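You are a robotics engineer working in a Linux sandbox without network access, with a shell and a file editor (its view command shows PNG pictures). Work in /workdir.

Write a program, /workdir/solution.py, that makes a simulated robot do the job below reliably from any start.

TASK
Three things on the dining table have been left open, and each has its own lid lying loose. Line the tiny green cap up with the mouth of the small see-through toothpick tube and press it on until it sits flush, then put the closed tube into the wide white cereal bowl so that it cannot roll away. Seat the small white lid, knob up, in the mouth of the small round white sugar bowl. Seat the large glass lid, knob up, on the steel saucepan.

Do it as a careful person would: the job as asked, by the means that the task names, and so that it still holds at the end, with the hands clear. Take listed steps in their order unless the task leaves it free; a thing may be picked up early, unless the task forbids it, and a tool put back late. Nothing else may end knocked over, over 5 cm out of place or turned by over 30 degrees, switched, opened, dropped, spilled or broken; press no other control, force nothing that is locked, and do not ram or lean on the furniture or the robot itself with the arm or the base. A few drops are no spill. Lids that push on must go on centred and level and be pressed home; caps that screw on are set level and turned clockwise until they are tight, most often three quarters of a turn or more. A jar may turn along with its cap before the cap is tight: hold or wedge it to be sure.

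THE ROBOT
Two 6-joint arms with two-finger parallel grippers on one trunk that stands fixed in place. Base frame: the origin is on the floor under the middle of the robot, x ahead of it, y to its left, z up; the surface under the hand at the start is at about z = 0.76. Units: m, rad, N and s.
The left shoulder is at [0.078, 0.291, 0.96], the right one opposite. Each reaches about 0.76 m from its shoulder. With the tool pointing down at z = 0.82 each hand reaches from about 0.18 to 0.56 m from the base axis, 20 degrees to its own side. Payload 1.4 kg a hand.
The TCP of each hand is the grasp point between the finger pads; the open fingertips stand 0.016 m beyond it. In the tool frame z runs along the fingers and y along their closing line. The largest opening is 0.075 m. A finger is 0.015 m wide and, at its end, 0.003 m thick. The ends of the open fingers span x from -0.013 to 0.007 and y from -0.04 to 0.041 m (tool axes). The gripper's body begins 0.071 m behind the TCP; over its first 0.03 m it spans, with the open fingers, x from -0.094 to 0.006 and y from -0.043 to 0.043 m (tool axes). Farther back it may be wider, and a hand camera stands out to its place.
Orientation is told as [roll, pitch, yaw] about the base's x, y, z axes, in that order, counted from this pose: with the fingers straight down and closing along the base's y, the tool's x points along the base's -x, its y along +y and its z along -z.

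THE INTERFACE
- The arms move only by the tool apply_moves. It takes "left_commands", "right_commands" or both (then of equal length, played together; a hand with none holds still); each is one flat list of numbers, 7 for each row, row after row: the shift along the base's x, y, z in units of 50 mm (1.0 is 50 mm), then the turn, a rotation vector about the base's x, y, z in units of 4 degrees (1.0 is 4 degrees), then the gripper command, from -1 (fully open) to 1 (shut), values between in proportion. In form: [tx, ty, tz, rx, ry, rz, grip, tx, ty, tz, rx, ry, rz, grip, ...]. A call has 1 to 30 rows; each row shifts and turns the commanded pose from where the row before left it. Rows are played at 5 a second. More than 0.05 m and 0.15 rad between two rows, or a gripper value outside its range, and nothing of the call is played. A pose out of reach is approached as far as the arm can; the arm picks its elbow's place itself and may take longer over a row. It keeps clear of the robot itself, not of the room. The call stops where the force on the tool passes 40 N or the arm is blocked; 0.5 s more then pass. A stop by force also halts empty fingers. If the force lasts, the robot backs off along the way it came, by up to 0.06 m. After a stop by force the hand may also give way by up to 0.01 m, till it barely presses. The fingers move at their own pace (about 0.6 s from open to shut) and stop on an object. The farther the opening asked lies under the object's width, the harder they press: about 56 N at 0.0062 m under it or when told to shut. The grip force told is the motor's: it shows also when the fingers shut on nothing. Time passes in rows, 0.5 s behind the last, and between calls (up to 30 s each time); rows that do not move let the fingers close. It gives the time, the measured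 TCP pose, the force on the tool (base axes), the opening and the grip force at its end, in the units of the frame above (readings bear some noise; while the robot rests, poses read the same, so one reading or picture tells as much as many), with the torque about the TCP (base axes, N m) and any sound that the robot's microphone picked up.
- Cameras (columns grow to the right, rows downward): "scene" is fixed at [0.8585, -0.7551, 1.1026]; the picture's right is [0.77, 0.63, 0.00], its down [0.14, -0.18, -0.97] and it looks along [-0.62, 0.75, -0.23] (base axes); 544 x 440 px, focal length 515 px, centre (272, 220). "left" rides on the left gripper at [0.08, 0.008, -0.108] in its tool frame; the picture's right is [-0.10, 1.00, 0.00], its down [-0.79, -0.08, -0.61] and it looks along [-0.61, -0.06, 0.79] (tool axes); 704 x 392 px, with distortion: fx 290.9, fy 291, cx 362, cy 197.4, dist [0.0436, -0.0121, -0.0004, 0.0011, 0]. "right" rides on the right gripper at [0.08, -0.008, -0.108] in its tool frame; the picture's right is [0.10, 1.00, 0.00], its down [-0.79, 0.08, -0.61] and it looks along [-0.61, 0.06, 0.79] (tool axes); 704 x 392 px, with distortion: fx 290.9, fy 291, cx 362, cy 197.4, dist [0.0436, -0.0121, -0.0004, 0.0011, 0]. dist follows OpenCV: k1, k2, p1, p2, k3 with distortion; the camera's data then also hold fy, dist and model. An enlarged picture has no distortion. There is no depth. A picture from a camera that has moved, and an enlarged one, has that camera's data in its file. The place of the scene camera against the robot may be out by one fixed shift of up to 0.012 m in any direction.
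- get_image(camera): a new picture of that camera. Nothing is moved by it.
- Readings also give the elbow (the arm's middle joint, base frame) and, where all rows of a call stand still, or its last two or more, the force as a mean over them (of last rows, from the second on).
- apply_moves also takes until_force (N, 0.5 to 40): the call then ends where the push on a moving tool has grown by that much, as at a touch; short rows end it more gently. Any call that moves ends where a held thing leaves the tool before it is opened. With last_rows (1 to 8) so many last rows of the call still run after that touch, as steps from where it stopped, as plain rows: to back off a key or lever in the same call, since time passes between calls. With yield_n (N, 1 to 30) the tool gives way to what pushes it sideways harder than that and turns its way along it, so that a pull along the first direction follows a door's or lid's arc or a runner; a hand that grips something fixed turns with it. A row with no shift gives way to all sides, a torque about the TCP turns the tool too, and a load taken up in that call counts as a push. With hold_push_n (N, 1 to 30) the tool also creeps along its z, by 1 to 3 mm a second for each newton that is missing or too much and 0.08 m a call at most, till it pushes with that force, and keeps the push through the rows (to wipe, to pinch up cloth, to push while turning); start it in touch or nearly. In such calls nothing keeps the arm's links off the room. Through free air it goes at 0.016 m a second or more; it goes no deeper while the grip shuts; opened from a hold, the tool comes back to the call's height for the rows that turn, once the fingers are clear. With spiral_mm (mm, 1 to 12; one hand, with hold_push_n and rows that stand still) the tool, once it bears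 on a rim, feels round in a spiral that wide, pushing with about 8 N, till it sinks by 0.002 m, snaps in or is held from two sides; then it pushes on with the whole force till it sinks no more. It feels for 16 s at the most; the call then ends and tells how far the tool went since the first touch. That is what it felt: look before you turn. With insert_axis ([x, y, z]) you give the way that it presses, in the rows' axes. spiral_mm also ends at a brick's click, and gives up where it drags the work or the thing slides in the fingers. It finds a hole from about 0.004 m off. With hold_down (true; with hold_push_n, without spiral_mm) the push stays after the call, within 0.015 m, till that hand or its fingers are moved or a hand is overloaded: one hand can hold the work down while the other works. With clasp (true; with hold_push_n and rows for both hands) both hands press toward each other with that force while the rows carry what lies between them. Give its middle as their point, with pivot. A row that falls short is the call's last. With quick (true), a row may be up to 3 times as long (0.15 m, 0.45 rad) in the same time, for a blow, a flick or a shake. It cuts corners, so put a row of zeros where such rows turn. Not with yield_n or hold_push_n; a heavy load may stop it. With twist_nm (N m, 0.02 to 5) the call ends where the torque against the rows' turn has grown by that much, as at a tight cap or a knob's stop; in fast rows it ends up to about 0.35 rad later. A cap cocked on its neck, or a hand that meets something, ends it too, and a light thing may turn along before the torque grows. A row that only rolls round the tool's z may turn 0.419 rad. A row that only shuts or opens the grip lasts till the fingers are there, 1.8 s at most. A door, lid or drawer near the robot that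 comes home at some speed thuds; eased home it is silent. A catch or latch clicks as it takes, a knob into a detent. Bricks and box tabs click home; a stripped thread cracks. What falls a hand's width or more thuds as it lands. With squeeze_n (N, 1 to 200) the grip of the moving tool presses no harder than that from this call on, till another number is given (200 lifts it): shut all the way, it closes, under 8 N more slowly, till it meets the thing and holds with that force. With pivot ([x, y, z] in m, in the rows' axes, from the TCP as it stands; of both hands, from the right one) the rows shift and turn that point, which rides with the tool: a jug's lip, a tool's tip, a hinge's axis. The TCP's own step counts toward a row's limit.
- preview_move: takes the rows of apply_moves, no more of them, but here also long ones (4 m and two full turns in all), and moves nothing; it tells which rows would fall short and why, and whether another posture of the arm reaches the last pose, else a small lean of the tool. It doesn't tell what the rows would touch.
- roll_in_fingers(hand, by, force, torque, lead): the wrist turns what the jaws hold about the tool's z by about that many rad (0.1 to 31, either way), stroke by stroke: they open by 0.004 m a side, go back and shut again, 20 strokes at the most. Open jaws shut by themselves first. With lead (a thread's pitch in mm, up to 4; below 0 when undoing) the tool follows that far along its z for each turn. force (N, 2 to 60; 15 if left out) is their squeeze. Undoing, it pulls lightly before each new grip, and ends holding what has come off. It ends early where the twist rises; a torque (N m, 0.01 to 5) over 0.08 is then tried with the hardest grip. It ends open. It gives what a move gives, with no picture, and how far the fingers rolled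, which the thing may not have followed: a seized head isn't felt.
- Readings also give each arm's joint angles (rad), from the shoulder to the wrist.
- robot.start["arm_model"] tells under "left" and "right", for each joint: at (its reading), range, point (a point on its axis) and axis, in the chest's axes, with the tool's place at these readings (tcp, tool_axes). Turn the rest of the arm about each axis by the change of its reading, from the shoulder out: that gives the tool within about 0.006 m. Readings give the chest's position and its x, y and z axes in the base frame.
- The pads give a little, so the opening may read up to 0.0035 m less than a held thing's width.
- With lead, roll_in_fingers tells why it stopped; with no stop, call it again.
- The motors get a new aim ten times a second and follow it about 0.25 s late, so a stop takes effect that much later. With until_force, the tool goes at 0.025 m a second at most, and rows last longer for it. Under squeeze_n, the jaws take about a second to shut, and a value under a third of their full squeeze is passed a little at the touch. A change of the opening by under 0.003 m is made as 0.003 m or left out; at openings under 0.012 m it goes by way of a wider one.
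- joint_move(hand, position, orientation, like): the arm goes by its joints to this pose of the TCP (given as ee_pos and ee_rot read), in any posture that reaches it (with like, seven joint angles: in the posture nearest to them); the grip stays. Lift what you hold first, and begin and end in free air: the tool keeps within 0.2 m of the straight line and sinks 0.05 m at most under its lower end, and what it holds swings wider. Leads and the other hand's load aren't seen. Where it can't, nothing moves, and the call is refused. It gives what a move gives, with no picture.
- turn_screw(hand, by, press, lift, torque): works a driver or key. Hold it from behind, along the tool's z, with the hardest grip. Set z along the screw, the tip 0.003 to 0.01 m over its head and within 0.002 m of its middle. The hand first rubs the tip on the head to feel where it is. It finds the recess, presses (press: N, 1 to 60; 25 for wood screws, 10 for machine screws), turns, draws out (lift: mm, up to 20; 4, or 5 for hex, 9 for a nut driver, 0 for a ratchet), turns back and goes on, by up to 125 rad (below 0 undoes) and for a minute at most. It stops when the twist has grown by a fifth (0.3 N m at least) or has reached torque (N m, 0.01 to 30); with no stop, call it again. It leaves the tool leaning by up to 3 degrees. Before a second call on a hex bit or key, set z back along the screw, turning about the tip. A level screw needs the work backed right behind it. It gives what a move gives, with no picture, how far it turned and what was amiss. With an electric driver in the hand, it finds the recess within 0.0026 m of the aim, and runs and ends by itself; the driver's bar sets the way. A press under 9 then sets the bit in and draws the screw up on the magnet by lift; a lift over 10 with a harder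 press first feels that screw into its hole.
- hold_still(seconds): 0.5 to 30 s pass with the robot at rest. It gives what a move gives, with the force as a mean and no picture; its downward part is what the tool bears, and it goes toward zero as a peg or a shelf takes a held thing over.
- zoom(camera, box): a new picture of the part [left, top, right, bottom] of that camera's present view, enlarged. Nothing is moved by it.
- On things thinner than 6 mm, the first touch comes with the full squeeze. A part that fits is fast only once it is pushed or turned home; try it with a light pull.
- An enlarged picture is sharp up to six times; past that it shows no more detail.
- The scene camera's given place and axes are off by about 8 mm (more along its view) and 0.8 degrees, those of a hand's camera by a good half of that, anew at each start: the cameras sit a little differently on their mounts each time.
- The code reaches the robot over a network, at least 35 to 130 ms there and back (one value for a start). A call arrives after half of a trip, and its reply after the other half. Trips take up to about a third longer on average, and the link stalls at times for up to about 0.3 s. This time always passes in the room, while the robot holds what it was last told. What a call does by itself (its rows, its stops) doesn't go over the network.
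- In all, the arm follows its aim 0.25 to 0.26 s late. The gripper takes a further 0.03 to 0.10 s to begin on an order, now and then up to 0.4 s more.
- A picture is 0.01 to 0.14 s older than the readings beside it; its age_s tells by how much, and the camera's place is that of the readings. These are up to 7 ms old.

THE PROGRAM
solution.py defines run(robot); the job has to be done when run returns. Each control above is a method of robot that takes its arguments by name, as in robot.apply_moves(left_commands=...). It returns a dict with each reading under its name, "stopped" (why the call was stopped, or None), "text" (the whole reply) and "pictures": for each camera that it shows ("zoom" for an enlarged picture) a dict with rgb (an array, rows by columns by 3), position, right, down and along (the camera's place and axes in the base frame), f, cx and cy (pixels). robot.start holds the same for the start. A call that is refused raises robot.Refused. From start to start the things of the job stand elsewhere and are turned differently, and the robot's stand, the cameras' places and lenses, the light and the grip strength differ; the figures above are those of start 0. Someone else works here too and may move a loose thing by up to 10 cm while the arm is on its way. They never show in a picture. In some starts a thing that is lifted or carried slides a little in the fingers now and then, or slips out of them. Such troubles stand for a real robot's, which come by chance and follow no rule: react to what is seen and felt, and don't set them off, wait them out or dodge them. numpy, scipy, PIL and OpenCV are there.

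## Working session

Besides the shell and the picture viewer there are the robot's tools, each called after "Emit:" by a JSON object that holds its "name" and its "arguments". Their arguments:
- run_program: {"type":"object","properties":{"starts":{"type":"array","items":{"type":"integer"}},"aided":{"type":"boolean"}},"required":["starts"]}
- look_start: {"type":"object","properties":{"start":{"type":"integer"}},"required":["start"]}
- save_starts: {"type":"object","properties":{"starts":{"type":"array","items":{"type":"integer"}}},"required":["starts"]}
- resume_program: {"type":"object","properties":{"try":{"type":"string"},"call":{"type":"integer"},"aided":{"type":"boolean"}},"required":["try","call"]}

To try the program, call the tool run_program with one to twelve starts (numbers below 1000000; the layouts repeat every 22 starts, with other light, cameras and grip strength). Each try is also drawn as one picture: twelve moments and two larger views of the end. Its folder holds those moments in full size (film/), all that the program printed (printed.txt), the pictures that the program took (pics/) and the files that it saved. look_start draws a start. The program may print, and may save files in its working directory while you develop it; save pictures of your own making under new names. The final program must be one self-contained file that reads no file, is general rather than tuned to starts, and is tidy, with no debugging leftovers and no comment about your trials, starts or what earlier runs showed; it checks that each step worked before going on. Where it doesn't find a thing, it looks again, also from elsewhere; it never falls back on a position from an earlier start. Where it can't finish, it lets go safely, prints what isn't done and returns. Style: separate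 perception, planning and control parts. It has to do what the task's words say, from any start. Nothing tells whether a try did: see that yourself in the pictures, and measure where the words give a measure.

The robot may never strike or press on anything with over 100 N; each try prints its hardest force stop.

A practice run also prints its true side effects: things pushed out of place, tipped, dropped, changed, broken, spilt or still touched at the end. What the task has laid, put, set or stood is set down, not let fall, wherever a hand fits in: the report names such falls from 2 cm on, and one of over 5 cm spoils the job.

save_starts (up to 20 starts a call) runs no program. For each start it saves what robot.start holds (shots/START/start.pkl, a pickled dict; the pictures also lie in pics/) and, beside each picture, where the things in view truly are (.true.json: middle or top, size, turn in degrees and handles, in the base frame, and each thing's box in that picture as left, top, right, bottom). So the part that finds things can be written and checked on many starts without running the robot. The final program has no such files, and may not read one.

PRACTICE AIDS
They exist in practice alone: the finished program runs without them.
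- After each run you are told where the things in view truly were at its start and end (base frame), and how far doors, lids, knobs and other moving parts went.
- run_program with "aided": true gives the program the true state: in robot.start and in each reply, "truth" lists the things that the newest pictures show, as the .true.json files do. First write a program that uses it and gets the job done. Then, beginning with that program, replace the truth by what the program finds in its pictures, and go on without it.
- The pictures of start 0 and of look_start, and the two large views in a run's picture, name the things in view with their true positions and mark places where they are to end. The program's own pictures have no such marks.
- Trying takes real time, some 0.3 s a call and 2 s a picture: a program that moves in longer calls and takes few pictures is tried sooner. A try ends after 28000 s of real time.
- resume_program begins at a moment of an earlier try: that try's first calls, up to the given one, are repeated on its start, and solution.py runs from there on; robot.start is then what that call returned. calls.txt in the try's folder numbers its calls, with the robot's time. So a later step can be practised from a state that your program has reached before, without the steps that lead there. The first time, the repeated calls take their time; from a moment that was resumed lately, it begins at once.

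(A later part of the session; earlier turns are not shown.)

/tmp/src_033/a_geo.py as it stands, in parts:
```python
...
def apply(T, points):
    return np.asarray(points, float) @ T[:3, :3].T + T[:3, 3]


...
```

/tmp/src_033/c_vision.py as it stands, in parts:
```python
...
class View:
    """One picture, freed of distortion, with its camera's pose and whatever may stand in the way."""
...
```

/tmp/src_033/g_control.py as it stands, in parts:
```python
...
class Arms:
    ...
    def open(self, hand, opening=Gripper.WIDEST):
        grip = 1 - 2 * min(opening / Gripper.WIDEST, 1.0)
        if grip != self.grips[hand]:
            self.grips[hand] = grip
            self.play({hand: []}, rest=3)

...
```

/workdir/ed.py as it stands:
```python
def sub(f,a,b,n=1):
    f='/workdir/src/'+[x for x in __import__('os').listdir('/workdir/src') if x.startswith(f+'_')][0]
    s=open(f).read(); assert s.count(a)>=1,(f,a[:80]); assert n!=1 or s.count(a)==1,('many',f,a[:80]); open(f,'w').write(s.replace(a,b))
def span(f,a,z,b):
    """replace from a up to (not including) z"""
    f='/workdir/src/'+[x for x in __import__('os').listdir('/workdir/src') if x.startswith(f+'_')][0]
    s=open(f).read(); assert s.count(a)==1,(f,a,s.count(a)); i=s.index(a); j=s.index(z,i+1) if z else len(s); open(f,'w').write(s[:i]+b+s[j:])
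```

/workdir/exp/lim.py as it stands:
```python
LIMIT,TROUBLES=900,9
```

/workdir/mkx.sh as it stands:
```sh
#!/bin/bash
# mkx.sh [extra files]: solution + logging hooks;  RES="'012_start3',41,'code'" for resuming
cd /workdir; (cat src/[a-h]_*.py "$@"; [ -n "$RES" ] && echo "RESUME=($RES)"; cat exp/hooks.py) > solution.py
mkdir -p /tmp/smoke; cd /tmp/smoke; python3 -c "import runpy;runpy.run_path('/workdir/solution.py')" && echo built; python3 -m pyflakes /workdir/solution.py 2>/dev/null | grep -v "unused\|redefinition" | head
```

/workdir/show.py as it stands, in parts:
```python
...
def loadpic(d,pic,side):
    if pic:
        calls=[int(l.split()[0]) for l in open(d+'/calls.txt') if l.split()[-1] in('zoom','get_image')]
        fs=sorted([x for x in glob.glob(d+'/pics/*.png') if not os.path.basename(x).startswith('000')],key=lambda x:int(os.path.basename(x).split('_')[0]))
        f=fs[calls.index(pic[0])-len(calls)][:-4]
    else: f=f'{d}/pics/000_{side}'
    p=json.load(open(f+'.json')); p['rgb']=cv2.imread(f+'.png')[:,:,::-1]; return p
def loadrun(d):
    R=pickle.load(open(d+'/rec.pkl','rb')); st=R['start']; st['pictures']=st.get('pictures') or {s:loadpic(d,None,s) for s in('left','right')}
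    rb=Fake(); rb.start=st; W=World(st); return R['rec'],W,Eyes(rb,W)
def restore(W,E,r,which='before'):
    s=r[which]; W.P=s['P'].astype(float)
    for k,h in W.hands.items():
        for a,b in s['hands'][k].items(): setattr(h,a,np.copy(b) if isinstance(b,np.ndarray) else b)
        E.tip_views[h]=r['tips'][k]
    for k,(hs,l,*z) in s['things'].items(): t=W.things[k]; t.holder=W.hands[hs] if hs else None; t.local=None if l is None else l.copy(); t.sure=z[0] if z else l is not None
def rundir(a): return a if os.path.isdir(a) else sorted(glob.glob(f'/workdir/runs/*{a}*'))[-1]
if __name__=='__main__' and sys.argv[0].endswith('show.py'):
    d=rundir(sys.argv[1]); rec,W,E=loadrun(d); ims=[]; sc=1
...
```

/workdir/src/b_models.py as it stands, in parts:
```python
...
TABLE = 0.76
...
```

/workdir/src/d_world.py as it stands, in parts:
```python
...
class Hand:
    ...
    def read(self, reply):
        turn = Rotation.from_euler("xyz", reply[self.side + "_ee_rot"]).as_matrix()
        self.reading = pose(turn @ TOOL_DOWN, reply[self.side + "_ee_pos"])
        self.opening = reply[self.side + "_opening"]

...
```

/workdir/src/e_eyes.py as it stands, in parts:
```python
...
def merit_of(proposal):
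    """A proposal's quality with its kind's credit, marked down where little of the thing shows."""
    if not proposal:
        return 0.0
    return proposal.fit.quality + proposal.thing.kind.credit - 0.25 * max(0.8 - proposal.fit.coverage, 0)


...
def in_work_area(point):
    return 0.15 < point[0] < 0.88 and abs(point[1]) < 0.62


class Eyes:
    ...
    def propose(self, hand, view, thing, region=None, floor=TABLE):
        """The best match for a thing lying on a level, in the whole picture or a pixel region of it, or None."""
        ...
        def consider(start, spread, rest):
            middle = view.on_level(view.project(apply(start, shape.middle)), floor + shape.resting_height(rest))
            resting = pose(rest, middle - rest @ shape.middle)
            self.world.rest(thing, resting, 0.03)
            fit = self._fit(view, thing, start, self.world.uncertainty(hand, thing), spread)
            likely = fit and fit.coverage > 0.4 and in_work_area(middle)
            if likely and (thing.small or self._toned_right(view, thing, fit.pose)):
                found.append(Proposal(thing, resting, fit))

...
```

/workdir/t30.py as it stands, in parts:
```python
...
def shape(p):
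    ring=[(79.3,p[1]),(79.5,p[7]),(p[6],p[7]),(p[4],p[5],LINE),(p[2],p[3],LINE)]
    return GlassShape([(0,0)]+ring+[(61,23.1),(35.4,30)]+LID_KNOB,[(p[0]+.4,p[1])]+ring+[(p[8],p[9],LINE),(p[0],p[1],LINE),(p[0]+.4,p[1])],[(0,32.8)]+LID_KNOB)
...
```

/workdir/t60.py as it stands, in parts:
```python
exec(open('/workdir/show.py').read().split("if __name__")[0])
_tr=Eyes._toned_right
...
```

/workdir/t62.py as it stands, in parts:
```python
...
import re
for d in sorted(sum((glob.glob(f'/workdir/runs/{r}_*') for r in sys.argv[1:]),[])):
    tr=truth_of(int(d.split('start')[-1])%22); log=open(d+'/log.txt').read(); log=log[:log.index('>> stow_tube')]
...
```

Emit:
{"name": "run_program", "arguments": {"starts": [409,410,411,412,413,414,415,416,417,418,419,420]}}

```text
start 409: the program ran to its end; ended at 326 s after 173 calls; force stops 0; side effects: none; picture: runs/035_start409/film.png
truly, at the start (base frame, m): sugar bowl lid middle [0.393, -0.291, 0.778], turned 173.0 degrees; sugar bowl middle [0.556, -0.285, 0.792], turned 123.0 degrees; toothpick tube middle [0.425, -0.101, 0.77], turned 90.0 degrees; cereal bowl middle [0.53, -0.11, 0.794], turned 90.0 degrees; saucepan lid middle [0.252, 0.089, 0.789], turned -175.0 degrees; saucepan middle [0.53, 0.213, 0.809], turned 90.0 degrees; lid middle [0.4, -0.01, 0.769], turned 90.0 degrees
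truly, at the end (base frame, m): sugar bowl lid middle [0.557, -0.285, 0.836], turned -128.0 degrees; sugar bowl middle [0.556, -0.285, 0.792], turned 123.0 degrees; toothpick tube middle [0.534, -0.113, 0.779], turned 51.0 degrees; cereal bowl middle [0.53, -0.11, 0.794], turned 90.0 degrees; saucepan lid middle [0.528, 0.131, 0.876], turned -93.0 degrees; saucepan middle [0.53, 0.213, 0.809], turned 90.0 degrees; lid middle [0.519, -0.1, 0.779], turned 51.0 degrees
All done.

start 410: the program ran to its end; ended at 341 s after 184 calls; force stops 0; side effects: none; picture: runs/035_start410/film.png
truly, at the start (base frame, m): sugar bowl lid middle [0.38, -0.231, 0.778], turned 86.0 degrees; sugar bowl middle [0.599, -0.179, 0.792], turned -21.0 degrees; toothpick tube middle [0.475, 0.049, 0.77], turned 90.0 degrees; cereal bowl middle [0.604, 0.074, 0.794], turned 81.0 degrees; saucepan lid middle [0.311, 0.326, 0.789], turned 119.0 degrees; saucepan middle [0.58, 0.363, 0.809], turned 90.0 degrees; lid middle [0.45, 0.14, 0.769], turned 90.0 degrees
truly, at the end (base frame, m): sugar bowl lid middle [0.599, -0.18, 0.836], turned 148.0 degrees; sugar bowl middle [0.599, -0.179, 0.792], turned -21.0 degrees; toothpick tube middle [0.603, 0.076, 0.779], turned 84.0 degrees; cereal bowl middle [0.604, 0.074, 0.794], turned 81.0 degrees; saucepan lid middle [0.581, 0.281, 0.876], turned 171.0 degrees; saucepan middle [0.58, 0.363, 0.809], turned 90.0 degrees; lid middle [0.55, -0.705, 0.997], turned 90.0 degrees
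Trouble: the sugar lid slipped out of the fingers
All done.

start 411: the program ran to its end; ended at 293 s after 155 calls; force stops 0; side effects: none; picture: runs/035_start411/film.png
truly, at the start (base frame, m): sugar bowl lid middle [0.417, -0.257, 0.778], turned 104.0 degrees; sugar bowl middle [0.634, -0.269, 0.792], turned 91.0 degrees; toothpick tube middle [0.475, -0.101, 0.77], turned 90.0 degrees; cereal bowl middle [0.602, -0.116, 0.794], turned -88.0 degrees; saucepan lid middle [0.313, 0.22, 0.789], turned -114.0 degrees; saucepan middle [0.58, 0.213, 0.809], turned 90.0 degrees; lid middle [0.45, -0.01, 0.769], turned 90.0 degrees
truly, at the end (base frame, m): sugar bowl lid middle [0.635, -0.269, 0.836], turned 157.0 degrees; sugar bowl middle [0.634, -0.269, 0.792], turned 91.0 degrees; toothpick tube middle [0.602, -0.113, 0.779], turned 41.0 degrees; cereal bowl middle [0.602, -0.116, 0.794], turned -88.0 degrees; saucepan lid middle [0.581, 0.13, 0.875], turned -174.0 degrees; saucepan middle [0.58, 0.213, 0.809], turned 90.0 degrees; lid middle [0.589, -0.097, 0.779], turned 41.0 degrees
All done.

start 412: the program ran to its end; ended at 469 s after 212 calls; force stops 0; side effects: none; picture: runs/035_start412/film.png
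truly, at the start (base frame, m): sugar bowl lid middle [0.501, -0.225, 0.778], turned 19.0 degrees; sugar bowl middle [0.612, -0.063, 0.792], turned 166.0 degrees; toothpick tube middle [0.525, 0.099, 0.77], turned 90.0 degrees; cereal bowl middle [0.63, 0.09, 0.794], turned 90.0 degrees; saucepan lid middle [0.37, 0.26, 0.789], turned -81.0 degrees; saucepan middle [0.63, 0.413, 0.809], turned 90.0 degrees; lid middle [0.5, 0.19, 0.769], turned 90.0 degrees; orange flask middle [0.6, -0.655, 0.884], turned 90.0 degrees; lid middle [0.6, -0.655, 0.997], turned 90.0 degrees
truly, at the end (base frame, m): sugar bowl lid middle [0.612, -0.062, 0.836], turned 69.0 degrees; sugar bowl middle [0.612, -0.063, 0.792], turned 166.0 degrees; toothpick tube middle [0.627, 0.092, 0.779], turned 103.0 degrees; cereal bowl middle [0.63, 0.09, 0.794], turned 90.0 degrees; saucepan lid middle [0.631, 0.329, 0.876], turned 31.0 degrees; saucepan middle [0.631, 0.413, 0.809], turned 90.0 degrees; lid middle [0.6, -0.655, 0.997], turned 90.0 degrees; lid middle [0.607, 0.088, 0.779], turned 103.0 degrees; orange flask middle [0.6, -0.655, 0.884], turned 90.0 degrees
Trouble: the glass lid slipped out of the fingers
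Trouble: the glass lid slipped out of the fingers
All done.

start 413: the program ran to its end; ended at 323 s after 195 calls; force stops 0; side effects: none; picture: runs/035_start413/film.png
truly, at the start (base frame, m): sugar bowl lid middle [0.419, -0.182, 0.778], turned -77.0 degrees; sugar bowl middle [0.528, -0.304, 0.792], turned 19.0 degrees; toothpick tube middle [0.475, -0.001, 0.77], turned 90.0 degrees; cereal bowl middle [0.58, -0.01, 0.794], turned 90.0 degrees; saucepan lid middle [0.317, 0.33, 0.789], turned 124.0 degrees; saucepan middle [0.58, 0.313, 0.809], turned 90.0 degrees; lid middle [0.45, 0.09, 0.769], turned 90.0 degrees
truly, at the end (base frame, m): sugar bowl lid middle [0.529, -0.304, 0.836], turned -135.0 degrees; sugar bowl middle [0.528, -0.304, 0.792], turned 19.0 degrees; toothpick tube middle [0.578, -0.01, 0.779], turned 60.0 degrees; cereal bowl middle [0.58, -0.01, 0.794], turned 90.0 degrees; saucepan lid middle [0.58, 0.23, 0.875], turned 26.0 degrees; saucepan middle [0.58, 0.313, 0.809], turned 90.0 degrees
Trouble: the glass lid doesn't sit right
All done.

start 414: the program ran to its end; ended at 354 s after 183 calls; force stops 0; side effects: none; picture: runs/035_start414/film.png
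truly, at the start (base frame, m): sugar bowl lid middle [0.55, -0.236, 0.778], turned -21.0 degrees; sugar bowl middle [0.667, -0.161, 0.792], turned -3.0 degrees; toothpick tube middle [0.575, -0.001, 0.77], turned 90.0 degrees; cereal bowl middle [0.68, -0.01, 0.794], turned 90.0 degrees; saucepan lid middle [0.387, 0.295, 0.789], turned 76.0 degrees; saucepan middle [0.68, 0.313, 0.809], turned 90.0 degrees; lid middle [0.55, 0.09, 0.769], turned 90.0 degrees
truly, at the end (base frame, m): sugar bowl lid middle [0.666, -0.162, 0.836], turned -44.0 degrees; sugar bowl middle [0.667, -0.161, 0.792], turned -3.0 degrees; toothpick tube middle [0.68, -0.008, 0.779], turned 63.0 degrees; cereal bowl middle [0.68, -0.01, 0.794], turned 90.0 degrees; saucepan lid middle [0.681, 0.231, 0.875], turned 17.0 degrees; saucepan middle [0.68, 0.313, 0.809], turned 90.0 degrees
All done.

start 415: the program ran to its end; ended at 372 s after 173 calls; force stops 0; side effects: none; picture: runs/035_start415/film.png
truly, at the start (base frame, m): sugar bowl lid middle [0.52, -0.26, 0.778], turned 90.0 degrees; sugar bowl middle [0.535, -0.146, 0.792], turned 12.0 degrees; toothpick tube middle [0.575, -0.051, 0.77], turned 90.0 degrees; cereal bowl middle [0.68, -0.06, 0.794], turned 90.0 degrees; saucepan lid middle [0.434, 0.293, 0.789], turned -79.0 degrees; saucepan middle [0.68, 0.263, 0.809], turned 90.0 degrees; lid middle [0.55, 0.04, 0.769], turned 90.0 degrees
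truly, at the end (base frame, m): sugar bowl lid middle [0.535, -0.145, 0.836], turned 74.0 degrees; sugar bowl middle [0.535, -0.146, 0.792], turned 12.0 degrees; toothpick tube middle [0.68, -0.06, 0.779], turned 60.0 degrees; cereal bowl middle [0.68, -0.06, 0.794], turned 90.0 degrees; saucepan lid middle [0.679, 0.18, 0.876], turned -130.0 degrees; saucepan middle [0.68, 0.263, 0.809], turned 90.0 degrees
Trouble: the sugar lid isn't where it was
All done.

start 416: the program ran to its end; ended at 400 s after 189 calls; force stops 0; side effects: none; picture: runs/035_start416/film.png
truly, at the start (base frame, m): sugar bowl lid middle [0.501, -0.171, 0.778], turned 2.0 degrees; sugar bowl middle [0.663, -0.172, 0.792], turned 140.0 degrees; toothpick tube middle [0.525, 0.049, 0.77], turned 90.0 degrees; cereal bowl middle [0.64, 0.063, 0.794], turned 91.0 degrees; saucepan lid middle [0.371, 0.281, 0.789], turned 4.0 degrees; saucepan middle [0.63, 0.363, 0.809], turned 90.0 degrees; lid middle [0.5, 0.14, 0.769], turned 90.0 degrees; lid middle [0.6, -0.705, 0.997], turned 90.0 degrees; orange flask middle [0.6, -0.705, 0.884], turned 90.0 degrees
truly, at the end (base frame, m): sugar bowl lid middle [0.664, -0.172, 0.836], turned 56.0 degrees; sugar bowl middle [0.663, -0.172, 0.792], turned 140.0 degrees; toothpick tube middle [0.643, 0.063, 0.779], turned 81.0 degrees; cereal bowl middle [0.64, 0.063, 0.794], turned 91.0 degrees; saucepan lid middle [0.631, 0.281, 0.876], turned -45.0 degrees; saucepan middle [0.63, 0.363, 0.809], turned 90.0 degrees
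Trouble: the glass lid slipped out of the fingers
All done.

start 417: the program ran to its end; ended at 312 s after 157 calls; force stops 0; side effects: none; picture: runs/035_start417/film.png
truly, at the start (base frame, m): sugar bowl lid middle [0.492, -0.184, 0.778], turned -101.0 degrees; sugar bowl middle [0.609, -0.121, 0.792], turned 2.0 degrees; toothpick tube middle [0.525, 0.049, 0.77], turned 90.0 degrees; cereal bowl middle [0.661, 0.031, 0.794], turned 92.0 degrees; saucepan lid middle [0.389, 0.312, 0.789], turned 14.0 degrees; saucepan middle [0.63, 0.363, 0.809], turned 90.0 degrees; lid middle [0.5, 0.14, 0.769], turned 90.0 degrees; lid middle [0.6, -0.705, 0.997], turned 90.0 degrees; orange flask middle [0.6, -0.705, 0.884], turned 90.0 degrees
truly, at the end (base frame, m): sugar bowl lid middle [0.608, -0.122, 0.836], turned -55.0 degrees; sugar bowl middle [0.609, -0.121, 0.792], turned 2.0 degrees; toothpick tube middle [0.659, 0.03, 0.779], turned 77.0 degrees; cereal bowl middle [0.661, 0.031, 0.794], turned 92.0 degrees; saucepan lid middle [0.631, 0.279, 0.875], turned 66.0 degrees; saucepan middle [0.63, 0.363, 0.809], turned 90.0 degrees
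All done.

start 418: the program ran to its end; ended at 280 s after 164 calls; force stops 0; side effects: none; picture: runs/035_start418/film.png
truly, at the start (base frame, m): sugar bowl lid middle [0.385, -0.093, 0.778], turned 175.0 degrees; sugar bowl middle [0.589, -0.281, 0.792], turned 4.0 degrees; toothpick tube middle [0.425, -0.001, 0.77], turned 90.0 degrees; cereal bowl middle [0.53, -0.01, 0.794], turned 90.0 degrees; saucepan lid middle [0.327, 0.269, 0.789], turned 7.0 degrees; saucepan middle [0.53, 0.313, 0.809], turned 90.0 degrees; lid middle [0.4, 0.09, 0.769], turned 90.0 degrees
truly, at the end (base frame, m): sugar bowl lid middle [0.59, -0.281, 0.836], turned 93.0 degrees; sugar bowl middle [0.589, -0.281, 0.792], turned 4.0 degrees; toothpick tube middle [0.535, -0.02, 0.793], turned 72.0 degrees; cereal bowl middle [0.53, -0.01, 0.794], turned 90.0 degrees; saucepan lid middle [0.529, 0.231, 0.876], turned 74.0 degrees; saucepan middle [0.53, 0.313, 0.809], turned 90.0 degrees; lid middle [0.535, -0.02, 0.813], turned 72.0 degrees
All done.

start 419: the program ran to its end; ended at 624 s after 274 calls; force stops 0; side effects: none; picture: runs/035_start419/film.png
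truly, at the start (base frame, m): sugar bowl lid middle [0.529, -0.14, 0.778], turned -9.0 degrees; sugar bowl middle [0.691, -0.2, 0.792], turned -160.0 degrees; toothpick tube middle [0.625, 0.0, 0.77], turned 90.0 degrees; cereal bowl middle [0.75, -0.031, 0.794], turned 95.0 degrees; saucepan lid middle [0.474, 0.249, 0.789], turned 32.0 degrees; saucepan middle [0.73, 0.314, 0.809], turned 90.0 degrees; lid middle [0.6, 0.09, 0.769], turned 90.0 degrees
truly, at the end (base frame, m): sugar bowl lid middle [0.691, -0.199, 0.836], turned -48.0 degrees; sugar bowl middle [0.691, -0.2, 0.792], turned -160.0 degrees; toothpick tube middle [0.751, -0.032, 0.779], turned 61.0 degrees; cereal bowl middle [0.75, -0.031, 0.794], turned 95.0 degrees; saucepan lid middle [0.73, 0.229, 0.876], turned -14.0 degrees; saucepan middle [0.73, 0.314, 0.809], turned 90.0 degrees
Trouble: can't find the closed tube
Trouble: can't find the closed tube
Trouble: the sugar lid slipped out of the fingers
All done.

start 420: the program ran to its end; ended at 325 s after 192 calls; force stops 0; side effects: none; picture: runs/035_start420/film.png
truly, at the start (base frame, m): sugar bowl lid middle [0.391, -0.123, 0.778], turned 54.0 degrees; sugar bowl middle [0.625, -0.208, 0.792], turned 174.0 degrees; toothpick tube middle [0.475, 0.049, 0.77], turned 90.0 degrees; cereal bowl middle [0.58, 0.04, 0.794], turned 90.0 degrees; saucepan lid middle [0.297, 0.252, 0.789], turned -171.0 degrees; saucepan middle [0.58, 0.363, 0.809], turned 90.0 degrees; lid middle [0.45, 0.14, 0.769], turned 90.0 degrees; lid middle [0.55, -0.705, 0.997], turned 90.0 degrees; orange flask middle [0.55, -0.705, 0.884], turned 90.0 degrees
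truly, at the end (base frame, m): sugar bowl lid middle [0.626, -0.208, 0.836], turned 84.0 degrees; sugar bowl middle [0.625, -0.208, 0.792], turned 174.0 degrees; toothpick tube middle [0.585, 0.037, 0.779], turned 46.0 degrees; cereal bowl middle [0.58, 0.04, 0.794], turned 90.0 degrees; saucepan lid middle [0.58, 0.281, 0.875], turned 128.0 degrees; saucepan middle [0.58, 0.363, 0.809], turned 90.0 degrees; lid middle [0.55, -0.705, 0.997], turned 90.0 degrees; lid middle [0.57, 0.051, 0.779], turned 46.0 degrees
Trouble: the fingers didn't get round the sugar lid
All done.
```

```bash
cd /workdir; cat /tmp/fuzz_out.txt | tail -8 | cut -c1-200; ./lg 035_start419 'closed tube|TROUBLE|let_go|>> seat|>> look' 150 | sed -n 1,60p
```

```text
[6 26.8] >> stow_tube closed tube cereal bowl
[62 124.6] == cap_gap left closed tube -> 0.0004 
[62 124.6] >> locate closed tube cereal bowl
[67 137.4] #64 track l closed tube OK f740 q[0.76 0.76] c0.80 in [0 0 -0.2] 0.3 at [738 -30 878] ax [-0.44 0.22 0.87]
[72 145.2] >> let_go left 0.0360 0.0080 0.1745
[74 149.0] >> locate closed tube
[74 149.0] >> look_at closed tube 0.2600 closed tube
[78 154.8] #71 propose l closed tube OK f1774 q[0.44] c1.00 at [812 497 771] 1.2s
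[88 176.9] #88 propose l closed tube OK f1750 q[0.38] c0.63 at [751 -55 779] 1.3s
[92 186.4] #94 propose r closed tube MISS f1752 q[0.81 0.67] c0.31 1.1s
[99 203.1] #108 propose l closed tube OK f1786 q[0.4] c0.60 at [875 526 771] 1.5s
[105 219.3] #116 propose l closed tube OK f1761 q[0.45] c1.00 at [838 521 771] 1.5s
[108 225.3] #120 propose r closed tube MISS f1752 q[0.81 0.57] c0.35 1.1s
[108 225.3] !! TROUBLE in stow_tube can't find the closed tube
[108 225.3] >> stow_tube closed tube cereal bowl
[108 225.3] >> locate closed tube cereal bowl
[108 225.3] >> look_at closed tube 0.2600 closed tube cereal bowl
[111 232.6] #126 propose l closed tube OK f1772 q[0.39] c1.00 at [809 503 771] 1.4s
[120 254.8] #143 propose l closed tube OK f1743 q[0.53] c0.63 at [769 -50 779] 1.2s
[124 263.7] #149 propose r closed tube MISS f1745 q[0.78 0.66] c0.32 1.2s
[131 281.9] #162 propose l closed tube OK f1757 q[0.39] c0.66 at [873 519 771] 1.4s
[137 299.4] #170 propose l closed tube OK f1759 q[0.44] c1.00 at [840 522 771] 1.7s
[140 305.4] #174 propose r closed tube MISS f1727 q[0.78 0.59] c0.38 1.2s
[140 305.4] !! TROUBLE in stow_tube can't find the closed tube
[140 305.4] >> seat_lid sugar lid sugar bowl
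[156 342.1] !! TROUBLE in pick the sugar lid slipped out of the fingers
[156 342.1] >> seat_lid sugar lid sugar bowl
[156 342.1] >> look_at sugar lid 0.2600 sugar lid sugar bowl
[191 419.1] >> let_go right 0.0410 0.0040 0.0698
[193 422.6] >> look_at sugar lid 0.2390
[197 428.0] >> seat_lid glass lid saucepan
[227 492.7] >> let_go left 0.0618 0.0040 0.0698
[229 496.4] >> look_at glass lid 0.2893
[237 511.9] >> stow_tube closed tube cereal bowl
[237 511.9] >> locate closed tube cereal bowl
[237 511.9] >> look_at closed tube 0.2600 closed tube cereal bowl
[240 522.8] #250 propose l closed tube OK f1774 q[0.38] c1.00 at [808 504 771] 1.2s
[249 550.9] #266 propose l closed tube OK f1725 q[0.47] c0.68 at [767 -50 779] 1.2s
[253 562.6] #272 propose r closed tube OK f1752 q[0.5] c0.44 at [739 -29 779] 1.7s
[258 577.8] #283 propose r closed tube MISS f1735 q[0.77 0.62] c0.33 1.0s
[261 586.6] #285 propose l closed tube OK f1759 q[0.37] c0.74 at [861 501 771] 1.3s
[267 599.6] #292 propose l closed tube OK f1733 q[0.44] c1.00 at [835 514 771] 1.4s
[270 606.7] #298 propose r closed tube OK f1752 q[0.75] c0.42 at [736 -35 779] 1.2s
[270 606.7] #299 _accept r closed tube OK f1752 q[0.75] c0.42 at [736 -35 779] ax [-0.88 0.48 0.03]
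```

```bash
cd /workdir; grep -n "def viewpoint" -A42 src/f_plan.py; grep -n "def colour_spots" -A22 src/c_vision.py
```

```text
332:    def viewpoint(self, hand, point, distance, size):
333-        """A near tool pose whose camera has a thing of this size at the point in free view."""
334-        heading = heading_of(point[:2] - hand.kinematics.base)
335-        axes = np.array([tool_axes(heading + turn * DEG, tilt * DEG, spin * DEG) for turn in range(-90, 91, 15)
336-                         for tilt in range(0, 61, 10) for spin in range(-60, 61, 30)])
337-        sight = axes @ unit([-0.45, 0, 1])
338-        poses = np.array([pose(R, point - distance * way - R @ hand.mount[:3, 3]) for R, way in zip(axes, sight)])
339-        steps = np.array([difference(T, hand.pose) for T in poses])
340-        merits = -np.linalg.norm(steps[:, :3], axis=1) - 0.1 * np.linalg.norm(steps[:, 3:], axis=1) - 0.15 * sight[:, 2]
341-        merits -= 0.1 * self.wariness(poses)
342-        merits[hand.margin(poses) < 0.03] = -np.inf
343-
344-        def fits(k):
345-            lines = point - sight[k, None] * np.linspace(size, distance, 30)[:, None]
346-            return (self.room(poses[k], hand.opening) > 0.025) & (clearance(lines, self.standing()) > 0.012)
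347-
348-        best = first_fitting(merits, fits)
349-        return None if best is None else poses[best]
350-
351-    def lookouts(self):
352-        """Hands and tool poses whose cameras cover the table's work area between them."""
353-        views = [(0.38, 0.20, 1.04, -15, 20), (0.29, 0.28, 1.0, 0, 0), (0.47, 0.11, 1.0, -35, 20),
354-                 (0.42, 0.33, 1.04, 5, 20), (0.30, 0.12, 1.0, -20, 3), (0.52, 0.26, 1.02, -10, 30)]
355-        return [(hand, pose(tool_axes(hand.sign * heading * DEG, tilt * DEG), [x, hand.sign * y, z]))
356-                for x, y, z, heading, tilt in views for hand in self.world.hands.values()]
357-
358-    def nearest_hand(self, thing):
359-        return min(self.world.hands.values(), key=lambda hand: level_distance(thing.middle, hand.kinematics.base))
360-
361-    def parking(self, hand):
362-        return pose(tool_axes(0, 15 * DEG), [0.34, hand.sign * 0.33, 1.02])
363-
364-    def out_of_way(self, hand, work):
365-        """Where a hand is to wait while the other goes to the tool pose `work`; None if it can stay."""
366-        def aside(T):
367-            return hand.sign * (T[..., 1, 3] - work[1, 3])
368-
369-        if not self.world.held_by(hand):
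370-            return self.parking(hand) if aside(hand.pose) < 0.26 else None
371-        if aside(hand.pose) > 0.15:
372-            return None
373-        outward, sideways = hand.pose[:2, 3] - hand.kinematics.base, hand.sign * np.arange(0.02, 0.4, 0.02)
374-        shifts = np.array(list(itertools.product((0, -0.05, -0.1), sideways, (0, 0.03, 0.06, 0.1))))
200:def colour_spots(view, colour, area=4e-4):
201-    """Pixels of the blobs, strongest first, that stand out from their surroundings by a colour (its product with their
202-    Lab values is greater by 1 or more) and would cover about `area` square metres on the table."""
203-    contrast = (view.lab @ colour).astype(np.float32)
204-    background = (cv2.medianBlur(np.clip(contrast * 6 + 128, 0, 255).astype(np.uint8), 61) - 128.0) / 6
205-    excess = cv2.GaussianBlur(contrast - background, (0, 0), 1.2) * view.free
206-    spots = []
207-    for level in (1.0, 1.5, 2.2):
208-        count, labels, stats, centroids = cv2.connectedComponentsWithStats((excess > level).astype(np.uint8))
209-        for k in range(1, count):
210-            point = view.on_level(centroids[k], TABLE + 0.011)
211-            pixel_area = view.depth(point) ** 3 / np.linalg.norm(point - view.eye) / view.f[0] ** 2
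212-            share = stats[k, cv2.CC_STAT_AREA] * pixel_area / area
213-            if 0.2 < share < 3.5 and all(np.linalg.norm(point - other) > 0.025 for _, other, _ in spots):
214-                spots.append((excess[labels == k].mean() * min(1.0, share) ** 0.5, point, centroids[k]))
215-    return [pixel for _, _, pixel in sorted(spots, key=lambda spot: -spot[0])]
216-
217-
218-def finger_tip(lightness, guess):
219-    """The pixel of the dark finger's end near `guess`, or None where the background is too dark to tell."""
220-    left, top = np.round(guess - [34, 36]).astype(int)
221-    patch = cv2.resize(lightness[top:top + 80, left:left + 68], None, fx=4, fy=4, interpolation=cv2.INTER_CUBIC)
222-    finger = np.percentile(patch[-40:], 15)
```

```bash
cd /workdir; python3 - <<'EOF'
exec(open('ed.py').read())
sub('e','''            likely = fit and fit.coverage > 0.4 and in_work_area(middle)
''','''            likely = fit and fit.coverage > (0.27 if floor > TABLE else 0.4) and in_work_area(middle)
''')
EOF
cat > t63.py <<'EOF'
# proposals of small things on a vessel's floor: old and new
exec(open('/workdir/show.py').read().split("if __name__")[0])
from multiprocessing import Pool
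def one(d):
    rec,W,E=loadrun(d); out=[]
    for i,r in enumerate(rec):
        if r['kind']!='propose' or r['thing'] not in('cap','tube','closed tube') or r['args'][0][1]<=TABLE: continue
        if r['ok'] and r['fit'][1]>0.7: continue
        v=View(loadpic(d,r['pic'],r['side'])); h=W.hands[r['side']]; t=W.things[r['thing']]; restore(W,E,r)
        p=E.propose(h,v,t,*r['args'][0])
        out.append((os.path.basename(d)[1:].replace('_start',':'),i,r['thing'],r['ok'],round(r['fit'][1],2) if r['fit'] else 0,round(merit_of(p),2),round(p.fit.coverage,2) if p else 0,(apply(p.resting,t.shape.middle)*1000).round() if p else ''))
    return out
ds=sorted(sum((glob.glob(f'/workdir/runs/{r}_*') for r in sys.argv[1:]),[]))
res=sum(Pool(2).map(one,ds,1),[])
print(len(res))
for x in res:
    if x[5]>0.45 and x[6]<=0.4: print(*x)
EOF
time python3 t63.py 023 024 028 029 030 033 034 035; cat /tmp/fuzz.txt | tail -30 | cut -c1-160
```

```text
53
28:121 79 closed tube False 0.84 0.74 0.39 [689. -11. 779.]
30:221 23 tube True 0.52 0.47 0.31 [774. 229. 778.]
30:243 84 closed tube False 0.84 0.73 0.35 [743. -32. 779.]
30:265 103 closed tube False 0.76 0.64 0.31 [746. -31. 779.]
33:231 84 closed tube True 0.46 0.76 0.38 [689.  -9. 779.]
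33:309 106 closed tube True 0.43 0.71 0.3 [741. -29. 779.]
33:331 105 closed tube False 0.79 0.67 0.32 [742. -29. 779.]
34:407 86 closed tube False 0.85 0.75 0.39 [682. -16. 779.]
35:419 94 closed tube False 0.81 0.68 0.31 [745. -30. 779.]
35:419 120 closed tube False 0.81 0.69 0.35 [739. -34. 779.]
35:419 149 closed tube False 0.78 0.66 0.32 [741. -32. 779.]
35:419 174 closed tube False 0.78 0.7 0.38 [738. -36. 779.]
35:419 272 closed tube True 0.5 0.62 0.39 [740. -32. 779.]
35:419 283 closed tube False 0.77 0.66 0.33 [737. -34. 779.]
101 rate0.3 calls126 slips0 10s 3 troubles; All done.
100 rate2.0 calls177 slips0 12s 8 troubles; All done.
102 rate1.0 calls120 slips0 6s 3 troubles; All done.
104 rate2.0 calls135 slips0 6s 1 troubles; All done.
103 rate1.0 calls155 slips1 10s 6 troubles; All done.
105 rate0.3 calls125 slips0 8s 4 troubles; All done.
106 rate1.0 calls150 slips0 9s 5 troubles; All done.
108 rate0.3 calls111 slips0 5s 2 troubles; All done.
107 rate0.3 calls133 slips0 9s 4 troubles; All done.
109 rate1.0 calls115 slips0 8s 3 troubles; All done.
110 rate1.0 calls125 slips2 7s 2 troubles; All done.
111 rate1.0 calls117 slips0 6s 2 troubles; All done.
112 rate0.3 calls103 slips0 5s 1 troubles; All done.
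114 rate0.3 calls97 slips0 5s 0 troubles; All done.
113 rate0.3 calls123 slips0 8s 3 troubles; All done.
116 rate0.3 calls109 slips0 6s 2 troubles; All done.
117 rate0.3 calls108 slips0 5s 2 troubles; All done.
118 rate1.0 calls108 slips0 6s 1 troubles; All done.
119 rate1.0 calls150 slips0 10s 5 troubles; All done.
120 rate0.3 calls109 slips0 5s 1 troubles; All done.
121 rate0.3 calls144 slips0 11s 2 troubles; All done.
115 rate1.0 calls176 slips1 78s 21 troubles; Not done: the sugar lid isn't in its place at the sugar bowl
123 rate0.3 calls134 slips0 13s 4 troubles; All done.
122 rate2.0 calls316 slips2 130s 21 troubles; Not done: the cap isn't pressed on; the closed tube isn't in its place at the cereal bowl
real	0m45.996s
user	1m17.366s
sys	0m2.617s
```

```bash
cd /workdir; ./mkx.sh exp/lim.py
```

```text
built
```

Emit:
{"name": "run_program", "arguments": {"starts": [421,422,423,424,425,426,427,428,429,430,431,441]}}

```text
start 421: the program ran to its end; ended at 327 s after 159 calls; force stops 0; side effects: none; picture: runs/036_start421/film.png
truly, at the start (base frame, m): sugar bowl lid middle [0.513, -0.09, 0.778], turned -104.0 degrees; sugar bowl middle [0.702, -0.194, 0.792], turned 102.0 degrees; toothpick tube middle [0.575, -0.001, 0.77], turned 90.0 degrees; cereal bowl middle [0.68, -0.01, 0.794], turned 90.0 degrees; saucepan lid middle [0.422, 0.258, 0.789], turned 86.0 degrees; saucepan middle [0.68, 0.313, 0.809], turned 90.0 degrees; lid middle [0.55, 0.09, 0.769], turned 90.0 degrees
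truly, at the end (base frame, m): sugar bowl lid middle [0.704, -0.194, 0.836], turned -156.0 degrees; sugar bowl middle [0.703, -0.194, 0.792], turned 102.0 degrees; toothpick tube middle [0.684, -0.002, 0.779], turned 69.0 degrees; cereal bowl middle [0.68, -0.01, 0.794], turned 90.0 degrees; saucepan lid middle [0.68, 0.231, 0.875], turned 130.0 degrees; saucepan middle [0.68, 0.314, 0.809], turned 90.0 degrees
All done.

start 422: the program ran to its end; ended at 320 s after 162 calls; force stops 0; side effects: none; picture: runs/036_start422/film.png
truly, at the start (base frame, m): sugar bowl lid middle [0.483, -0.141, 0.778], turned -162.0 degrees; sugar bowl middle [0.613, -0.265, 0.792], turned -174.0 degrees; toothpick tube middle [0.525, -0.001, 0.77], turned 90.0 degrees; cereal bowl middle [0.63, -0.01, 0.794], turned 90.0 degrees; saucepan lid middle [0.417, 0.307, 0.789], turned -95.0 degrees; saucepan middle [0.63, 0.313, 0.809], turned 90.0 degrees; lid middle [0.5, 0.09, 0.769], turned 90.0 degrees; lid middle [0.6, -0.755, 0.997], turned 90.0 degrees
truly, at the end (base frame, m): sugar bowl lid middle [0.613, -0.264, 0.836], turned -145.0 degrees; sugar bowl middle [0.613, -0.265, 0.792], turned -174.0 degrees; toothpick tube middle [0.63, -0.01, 0.779], turned 64.0 degrees; cereal bowl middle [0.63, -0.01, 0.794], turned 90.0 degrees; saucepan lid middle [0.631, 0.23, 0.875], turned -163.0 degrees; saucepan middle [0.63, 0.313, 0.809], turned 90.0 degrees
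All done.

start 423: the program ran to its end; ended at 373 s after 176 calls; force stops 0; side effects: none; picture: runs/036_start423/film.png
truly, at the start (base frame, m): sugar bowl lid middle [0.437, -0.338, 0.778], turned 15.0 degrees; sugar bowl middle [0.661, -0.392, 0.792], turned -10.0 degrees; toothpick tube middle [0.525, -0.101, 0.77], turned 90.0 degrees; cereal bowl middle [0.648, -0.099, 0.794], turned -180.0 degrees; saucepan lid middle [0.372, 0.094, 0.789], turned 180.0 degrees; saucepan middle [0.63, 0.213, 0.809], turned 90.0 degrees; lid middle [0.5, -0.01, 0.769], turned 90.0 degrees
truly, at the end (base frame, m): sugar bowl lid middle [0.662, -0.392, 0.836], turned -37.0 degrees; sugar bowl middle [0.661, -0.392, 0.792], turned -11.0 degrees; toothpick tube middle [0.649, -0.097, 0.779], turned 56.0 degrees; cereal bowl middle [0.648, -0.099, 0.794], turned -180.0 degrees; saucepan lid middle [0.63, 0.13, 0.875], turned -105.0 degrees; saucepan middle [0.63, 0.213, 0.809], turned 90.0 degrees
All done.

start 424: the program ran to its end; ended at 303 s after 169 calls; force stops 0; side effects: none; picture: runs/036_start424/film.png
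truly, at the start (base frame, m): sugar bowl lid middle [0.35, -0.129, 0.778], turned 102.0 degrees; sugar bowl middle [0.563, -0.239, 0.792], turned 132.0 degrees; toothpick tube middle [0.475, 0.049, 0.77], turned 90.0 degrees; cereal bowl middle [0.58, 0.04, 0.794], turned 90.0 degrees; saucepan lid middle [0.332, 0.264, 0.789], turned -6.0 degrees; saucepan middle [0.58, 0.363, 0.809], turned 90.0 degrees; lid middle [0.45, 0.14, 0.769], turned 90.0 degrees
truly, at the end (base frame, m): sugar bowl lid middle [0.563, -0.239, 0.836], turned 34.0 degrees; sugar bowl middle [0.563, -0.239, 0.792], turned 131.0 degrees; toothpick tube middle [0.579, 0.041, 0.779], turned 37.0 degrees; cereal bowl middle [0.58, 0.04, 0.794], turned 90.0 degrees; saucepan lid middle [0.579, 0.28, 0.876], turned -66.0 degrees; saucepan middle [0.58, 0.363, 0.809], turned 90.0 degrees; lid middle [0.567, 0.057, 0.779], turned 37.0 degrees; lid middle [0.55, -0.705, 0.997], turned 90.0 degrees
All done.

start 425: the program ran to its end; ended at 339 s after 156 calls; force stops 0; side effects: none; picture: runs/036_start425/film.png
truly, at the start (base frame, m): sugar bowl lid middle [0.418, -0.12, 0.778], turned 4.0 degrees; sugar bowl middle [0.651, -0.185, 0.792], turned 135.0 degrees; toothpick tube middle [0.525, 0.049, 0.77], turned 90.0 degrees; cereal bowl middle [0.63, 0.04, 0.794], turned 90.0 degrees; saucepan lid middle [0.379, 0.284, 0.789], turned 104.0 degrees; saucepan middle [0.63, 0.363, 0.809], turned 90.0 degrees; lid middle [0.5, 0.14, 0.769], turned 90.0 degrees; lid middle [0.6, -0.705, 0.997], turned 90.0 degrees; orange flask middle [0.6, -0.705, 0.884], turned 90.0 degrees
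truly, at the end (base frame, m): sugar bowl lid middle [0.651, -0.185, 0.836], turned -64.0 degrees; sugar bowl middle [0.65, -0.185, 0.792], turned 135.0 degrees; toothpick tube middle [0.632, 0.045, 0.779], turned 64.0 degrees; cereal bowl middle [0.63, 0.04, 0.794], turned 90.0 degrees; saucepan lid middle [0.628, 0.281, 0.876], turned 51.0 degrees; saucepan middle [0.63, 0.363, 0.809], turned 90.0 degrees
All done.

start 426: the program ran to its end; ended at 353 s after 166 calls; force stops 0; side effects: none; picture: runs/036_start426/film.png
truly, at the start (base frame, m): sugar bowl lid middle [0.457, -0.198, 0.778], turned -171.0 degrees; sugar bowl middle [0.667, -0.328, 0.792], turned 10.0 degrees; toothpick tube middle [0.525, -0.101, 0.77], turned 90.0 degrees; cereal bowl middle [0.638, -0.113, 0.794], turned -90.0 degrees; saucepan lid middle [0.381, 0.18, 0.789], turned 112.0 degrees; saucepan middle [0.63, 0.213, 0.809], turned 90.0 degrees; lid middle [0.5, -0.01, 0.769], turned 90.0 degrees
truly, at the end (base frame, m): sugar bowl lid middle [0.665, -0.327, 0.836], turned -133.0 degrees; sugar bowl middle [0.666, -0.327, 0.792], turned 10.0 degrees; toothpick tube middle [0.641, -0.113, 0.779], turned 51.0 degrees; cereal bowl middle [0.638, -0.113, 0.794], turned -90.0 degrees; saucepan lid middle [0.629, 0.131, 0.876], turned 174.0 degrees; saucepan middle [0.63, 0.213, 0.809], turned 90.0 degrees; lid middle [0.625, -0.1, 0.779], turned 51.0 degrees
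All done.

start 427: the program ran to its end; ended at 313 s after 168 calls; force stops 0; side effects: none; picture: runs/036_start427/film.png
truly, at the start (base frame, m): sugar bowl lid middle [0.494, -0.305, 0.778], turned 127.0 degrees; sugar bowl middle [0.619, -0.325, 0.792], turned 108.0 degrees; toothpick tube middle [0.525, -0.051, 0.77], turned 90.0 degrees; cereal bowl middle [0.655, -0.083, 0.794], turned -81.0 degrees; saucepan lid middle [0.363, 0.161, 0.789], turned 78.0 degrees; saucepan middle [0.63, 0.263, 0.809], turned 90.0 degrees; lid middle [0.5, 0.04, 0.769], turned 90.0 degrees
truly, at the end (base frame, m): sugar bowl lid middle [0.62, -0.324, 0.836], turned 90.0 degrees; sugar bowl middle [0.619, -0.325, 0.792], turned 108.0 degrees; toothpick tube middle [0.652, -0.082, 0.779], turned 57.0 degrees; cereal bowl middle [0.655, -0.083, 0.794], turned -81.0 degrees; saucepan lid middle [0.631, 0.181, 0.876], turned 154.0 degrees; saucepan middle [0.63, 0.263, 0.809], turned 90.0 degrees
All done.

start 428: the program ran to its end; ended at 305 s after 159 calls; force stops 0; side effects: none; picture: runs/036_start428/film.png
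truly, at the start (base frame, m): sugar bowl lid middle [0.404, -0.082, 0.778], turned 28.0 degrees; sugar bowl middle [0.605, -0.079, 0.792], turned -4.0 degrees; toothpick tube middle [0.475, 0.099, 0.77], turned 90.0 degrees; cereal bowl middle [0.611, 0.101, 0.794], turned -92.0 degrees; saucepan lid middle [0.35, 0.395, 0.789], turned 69.0 degrees; saucepan middle [0.58, 0.413, 0.809], turned 90.0 degrees; lid middle [0.45, 0.19, 0.769], turned 90.0 degrees
truly, at the end (base frame, m): sugar bowl lid middle [0.605, -0.08, 0.836], turned 65.0 degrees; sugar bowl middle [0.605, -0.079, 0.792], turned -4.0 degrees; toothpick tube middle [0.61, 0.101, 0.779], turned 95.0 degrees; cereal bowl middle [0.611, 0.101, 0.794], turned -92.0 degrees; saucepan lid middle [0.581, 0.331, 0.876], turned 114.0 degrees; saucepan middle [0.58, 0.413, 0.809], turned 90.0 degrees; lid middle [0.55, -0.655, 0.997], turned 90.0 degrees; lid middle [0.589, 0.099, 0.779], turned 95.0 degrees; orange flask middle [0.55, -0.655, 0.884], turned 90.0 degrees
All done.

start 429: the program ran to its end; ended at 381 s after 210 calls; force stops 0; side effects: none; picture: runs/036_start429/film.png
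truly, at the start (base frame, m): sugar bowl lid middle [0.494, -0.134, 0.778], turned -119.0 degrees; sugar bowl middle [0.636, -0.258, 0.792], turned -56.0 degrees; toothpick tube middle [0.575, -0.001, 0.77], turned 90.0 degrees; cereal bowl middle [0.699, -0.014, 0.794], turned 180.0 degrees; saucepan lid middle [0.403, 0.117, 0.789], turned 79.0 degrees; saucepan middle [0.68, 0.313, 0.809], turned 90.0 degrees; lid middle [0.55, 0.09, 0.769], turned 90.0 degrees
truly, at the end (base frame, m): sugar bowl lid middle [0.637, -0.258, 0.836], turned -98.0 degrees; sugar bowl middle [0.636, -0.258, 0.792], turned -56.0 degrees; toothpick tube middle [0.697, -0.015, 0.779], turned 65.0 degrees; cereal bowl middle [0.699, -0.014, 0.794], turned 180.0 degrees; saucepan lid middle [0.681, 0.231, 0.875], turned 146.0 degrees; saucepan middle [0.68, 0.314, 0.809], turned 90.0 degrees
Trouble: the glass lid doesn't sit right
All done.

start 430: the program ran to its end; ended at 290 s after 160 calls; force stops 0; side effects: none; picture: runs/036_start430/film.png
truly, at the start (base frame, m): sugar bowl lid middle [0.457, -0.342, 0.778], turned -39.0 degrees; sugar bowl middle [0.659, -0.267, 0.792], turned 82.0 degrees; toothpick tube middle [0.475, -0.101, 0.77], turned 90.0 degrees; cereal bowl middle [0.596, -0.091, 0.794], turned -179.0 degrees; saucepan lid middle [0.323, 0.184, 0.789], turned -147.0 degrees; saucepan middle [0.58, 0.213, 0.809], turned 90.0 degrees; lid middle [0.45, -0.01, 0.769], turned 90.0 degrees
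truly, at the end (base frame, m): sugar bowl lid middle [0.66, -0.267, 0.836], turned 13.0 degrees; sugar bowl middle [0.659, -0.267, 0.792], turned 82.0 degrees; toothpick tube middle [0.593, -0.093, 0.779], turned 70.0 degrees; cereal bowl middle [0.596, -0.091, 0.794], turned -179.0 degrees; saucepan lid middle [0.579, 0.131, 0.876], turned -78.0 degrees; saucepan middle [0.58, 0.213, 0.809], turned 90.0 degrees; lid middle [0.574, -0.086, 0.779], turned 70.0 degrees
All done.

start 431: the program ran to its end; ended at 324 s after 170 calls; force stops 0; side effects: none; picture: runs/036_start431/film.png
truly, at the start (base frame, m): sugar bowl lid middle [0.393, -0.291, 0.778], turned 173.0 degrees; sugar bowl middle [0.556, -0.285, 0.792], turned 123.0 degrees; toothpick tube middle [0.425, -0.101, 0.77], turned 90.0 degrees; cereal bowl middle [0.53, -0.11, 0.794], turned 90.0 degrees; saucepan lid middle [0.252, 0.089, 0.789], turned -175.0 degrees; saucepan middle [0.53, 0.213, 0.809], turned 90.0 degrees; lid middle [0.4, -0.01, 0.769], turned 90.0 degrees
truly, at the end (base frame, m): sugar bowl lid middle [0.557, -0.284, 0.836], turned -128.0 degrees; sugar bowl middle [0.556, -0.285, 0.792], turned 123.0 degrees; toothpick tube middle [0.533, -0.112, 0.779], turned 54.0 degrees; cereal bowl middle [0.53, -0.11, 0.794], turned 89.0 degrees; saucepan lid middle [0.529, 0.13, 0.876], turned -93.0 degrees; saucepan middle [0.53, 0.213, 0.809], turned 90.0 degrees; lid middle [0.517, -0.1, 0.779], turned 53.0 degrees
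All done.

start 441: the program ran to its end; ended at 589 s after 257 calls; force stops 0; side effects: none; picture: runs/036_start441/film.png
truly, at the start (base frame, m): sugar bowl lid middle [0.529, -0.14, 0.778], turned -9.0 degrees; sugar bowl middle [0.691, -0.2, 0.792], turned -160.0 degrees; toothpick tube middle [0.625, -0.001, 0.77], turned 90.0 degrees; cereal bowl middle [0.75, -0.031, 0.794], turned 95.0 degrees; saucepan lid middle [0.474, 0.249, 0.789], turned 32.0 degrees; saucepan middle [0.73, 0.313, 0.809], turned 90.0 degrees; lid middle [0.6, 0.09, 0.769], turned 90.0 degrees
truly, at the end (base frame, m): sugar bowl lid middle [0.69, -0.2, 0.836], turned 14.0 degrees; sugar bowl middle [0.69, -0.201, 0.792], turned -161.0 degrees; toothpick tube middle [0.729, -0.022, 0.787], turned 77.0 degrees; cereal bowl middle [0.75, -0.031, 0.794], turned 95.0 degrees; saucepan lid middle [0.731, 0.229, 0.875], turned -12.0 degrees; saucepan middle [0.73, 0.313, 0.809], turned 90.0 degrees; lid middle [0.712, -0.013, 0.794], turned 73.0 degrees
Trouble: can't find the closed tube
Trouble: can't find the closed tube
Trouble: can't find the closed tube
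dev limit
```

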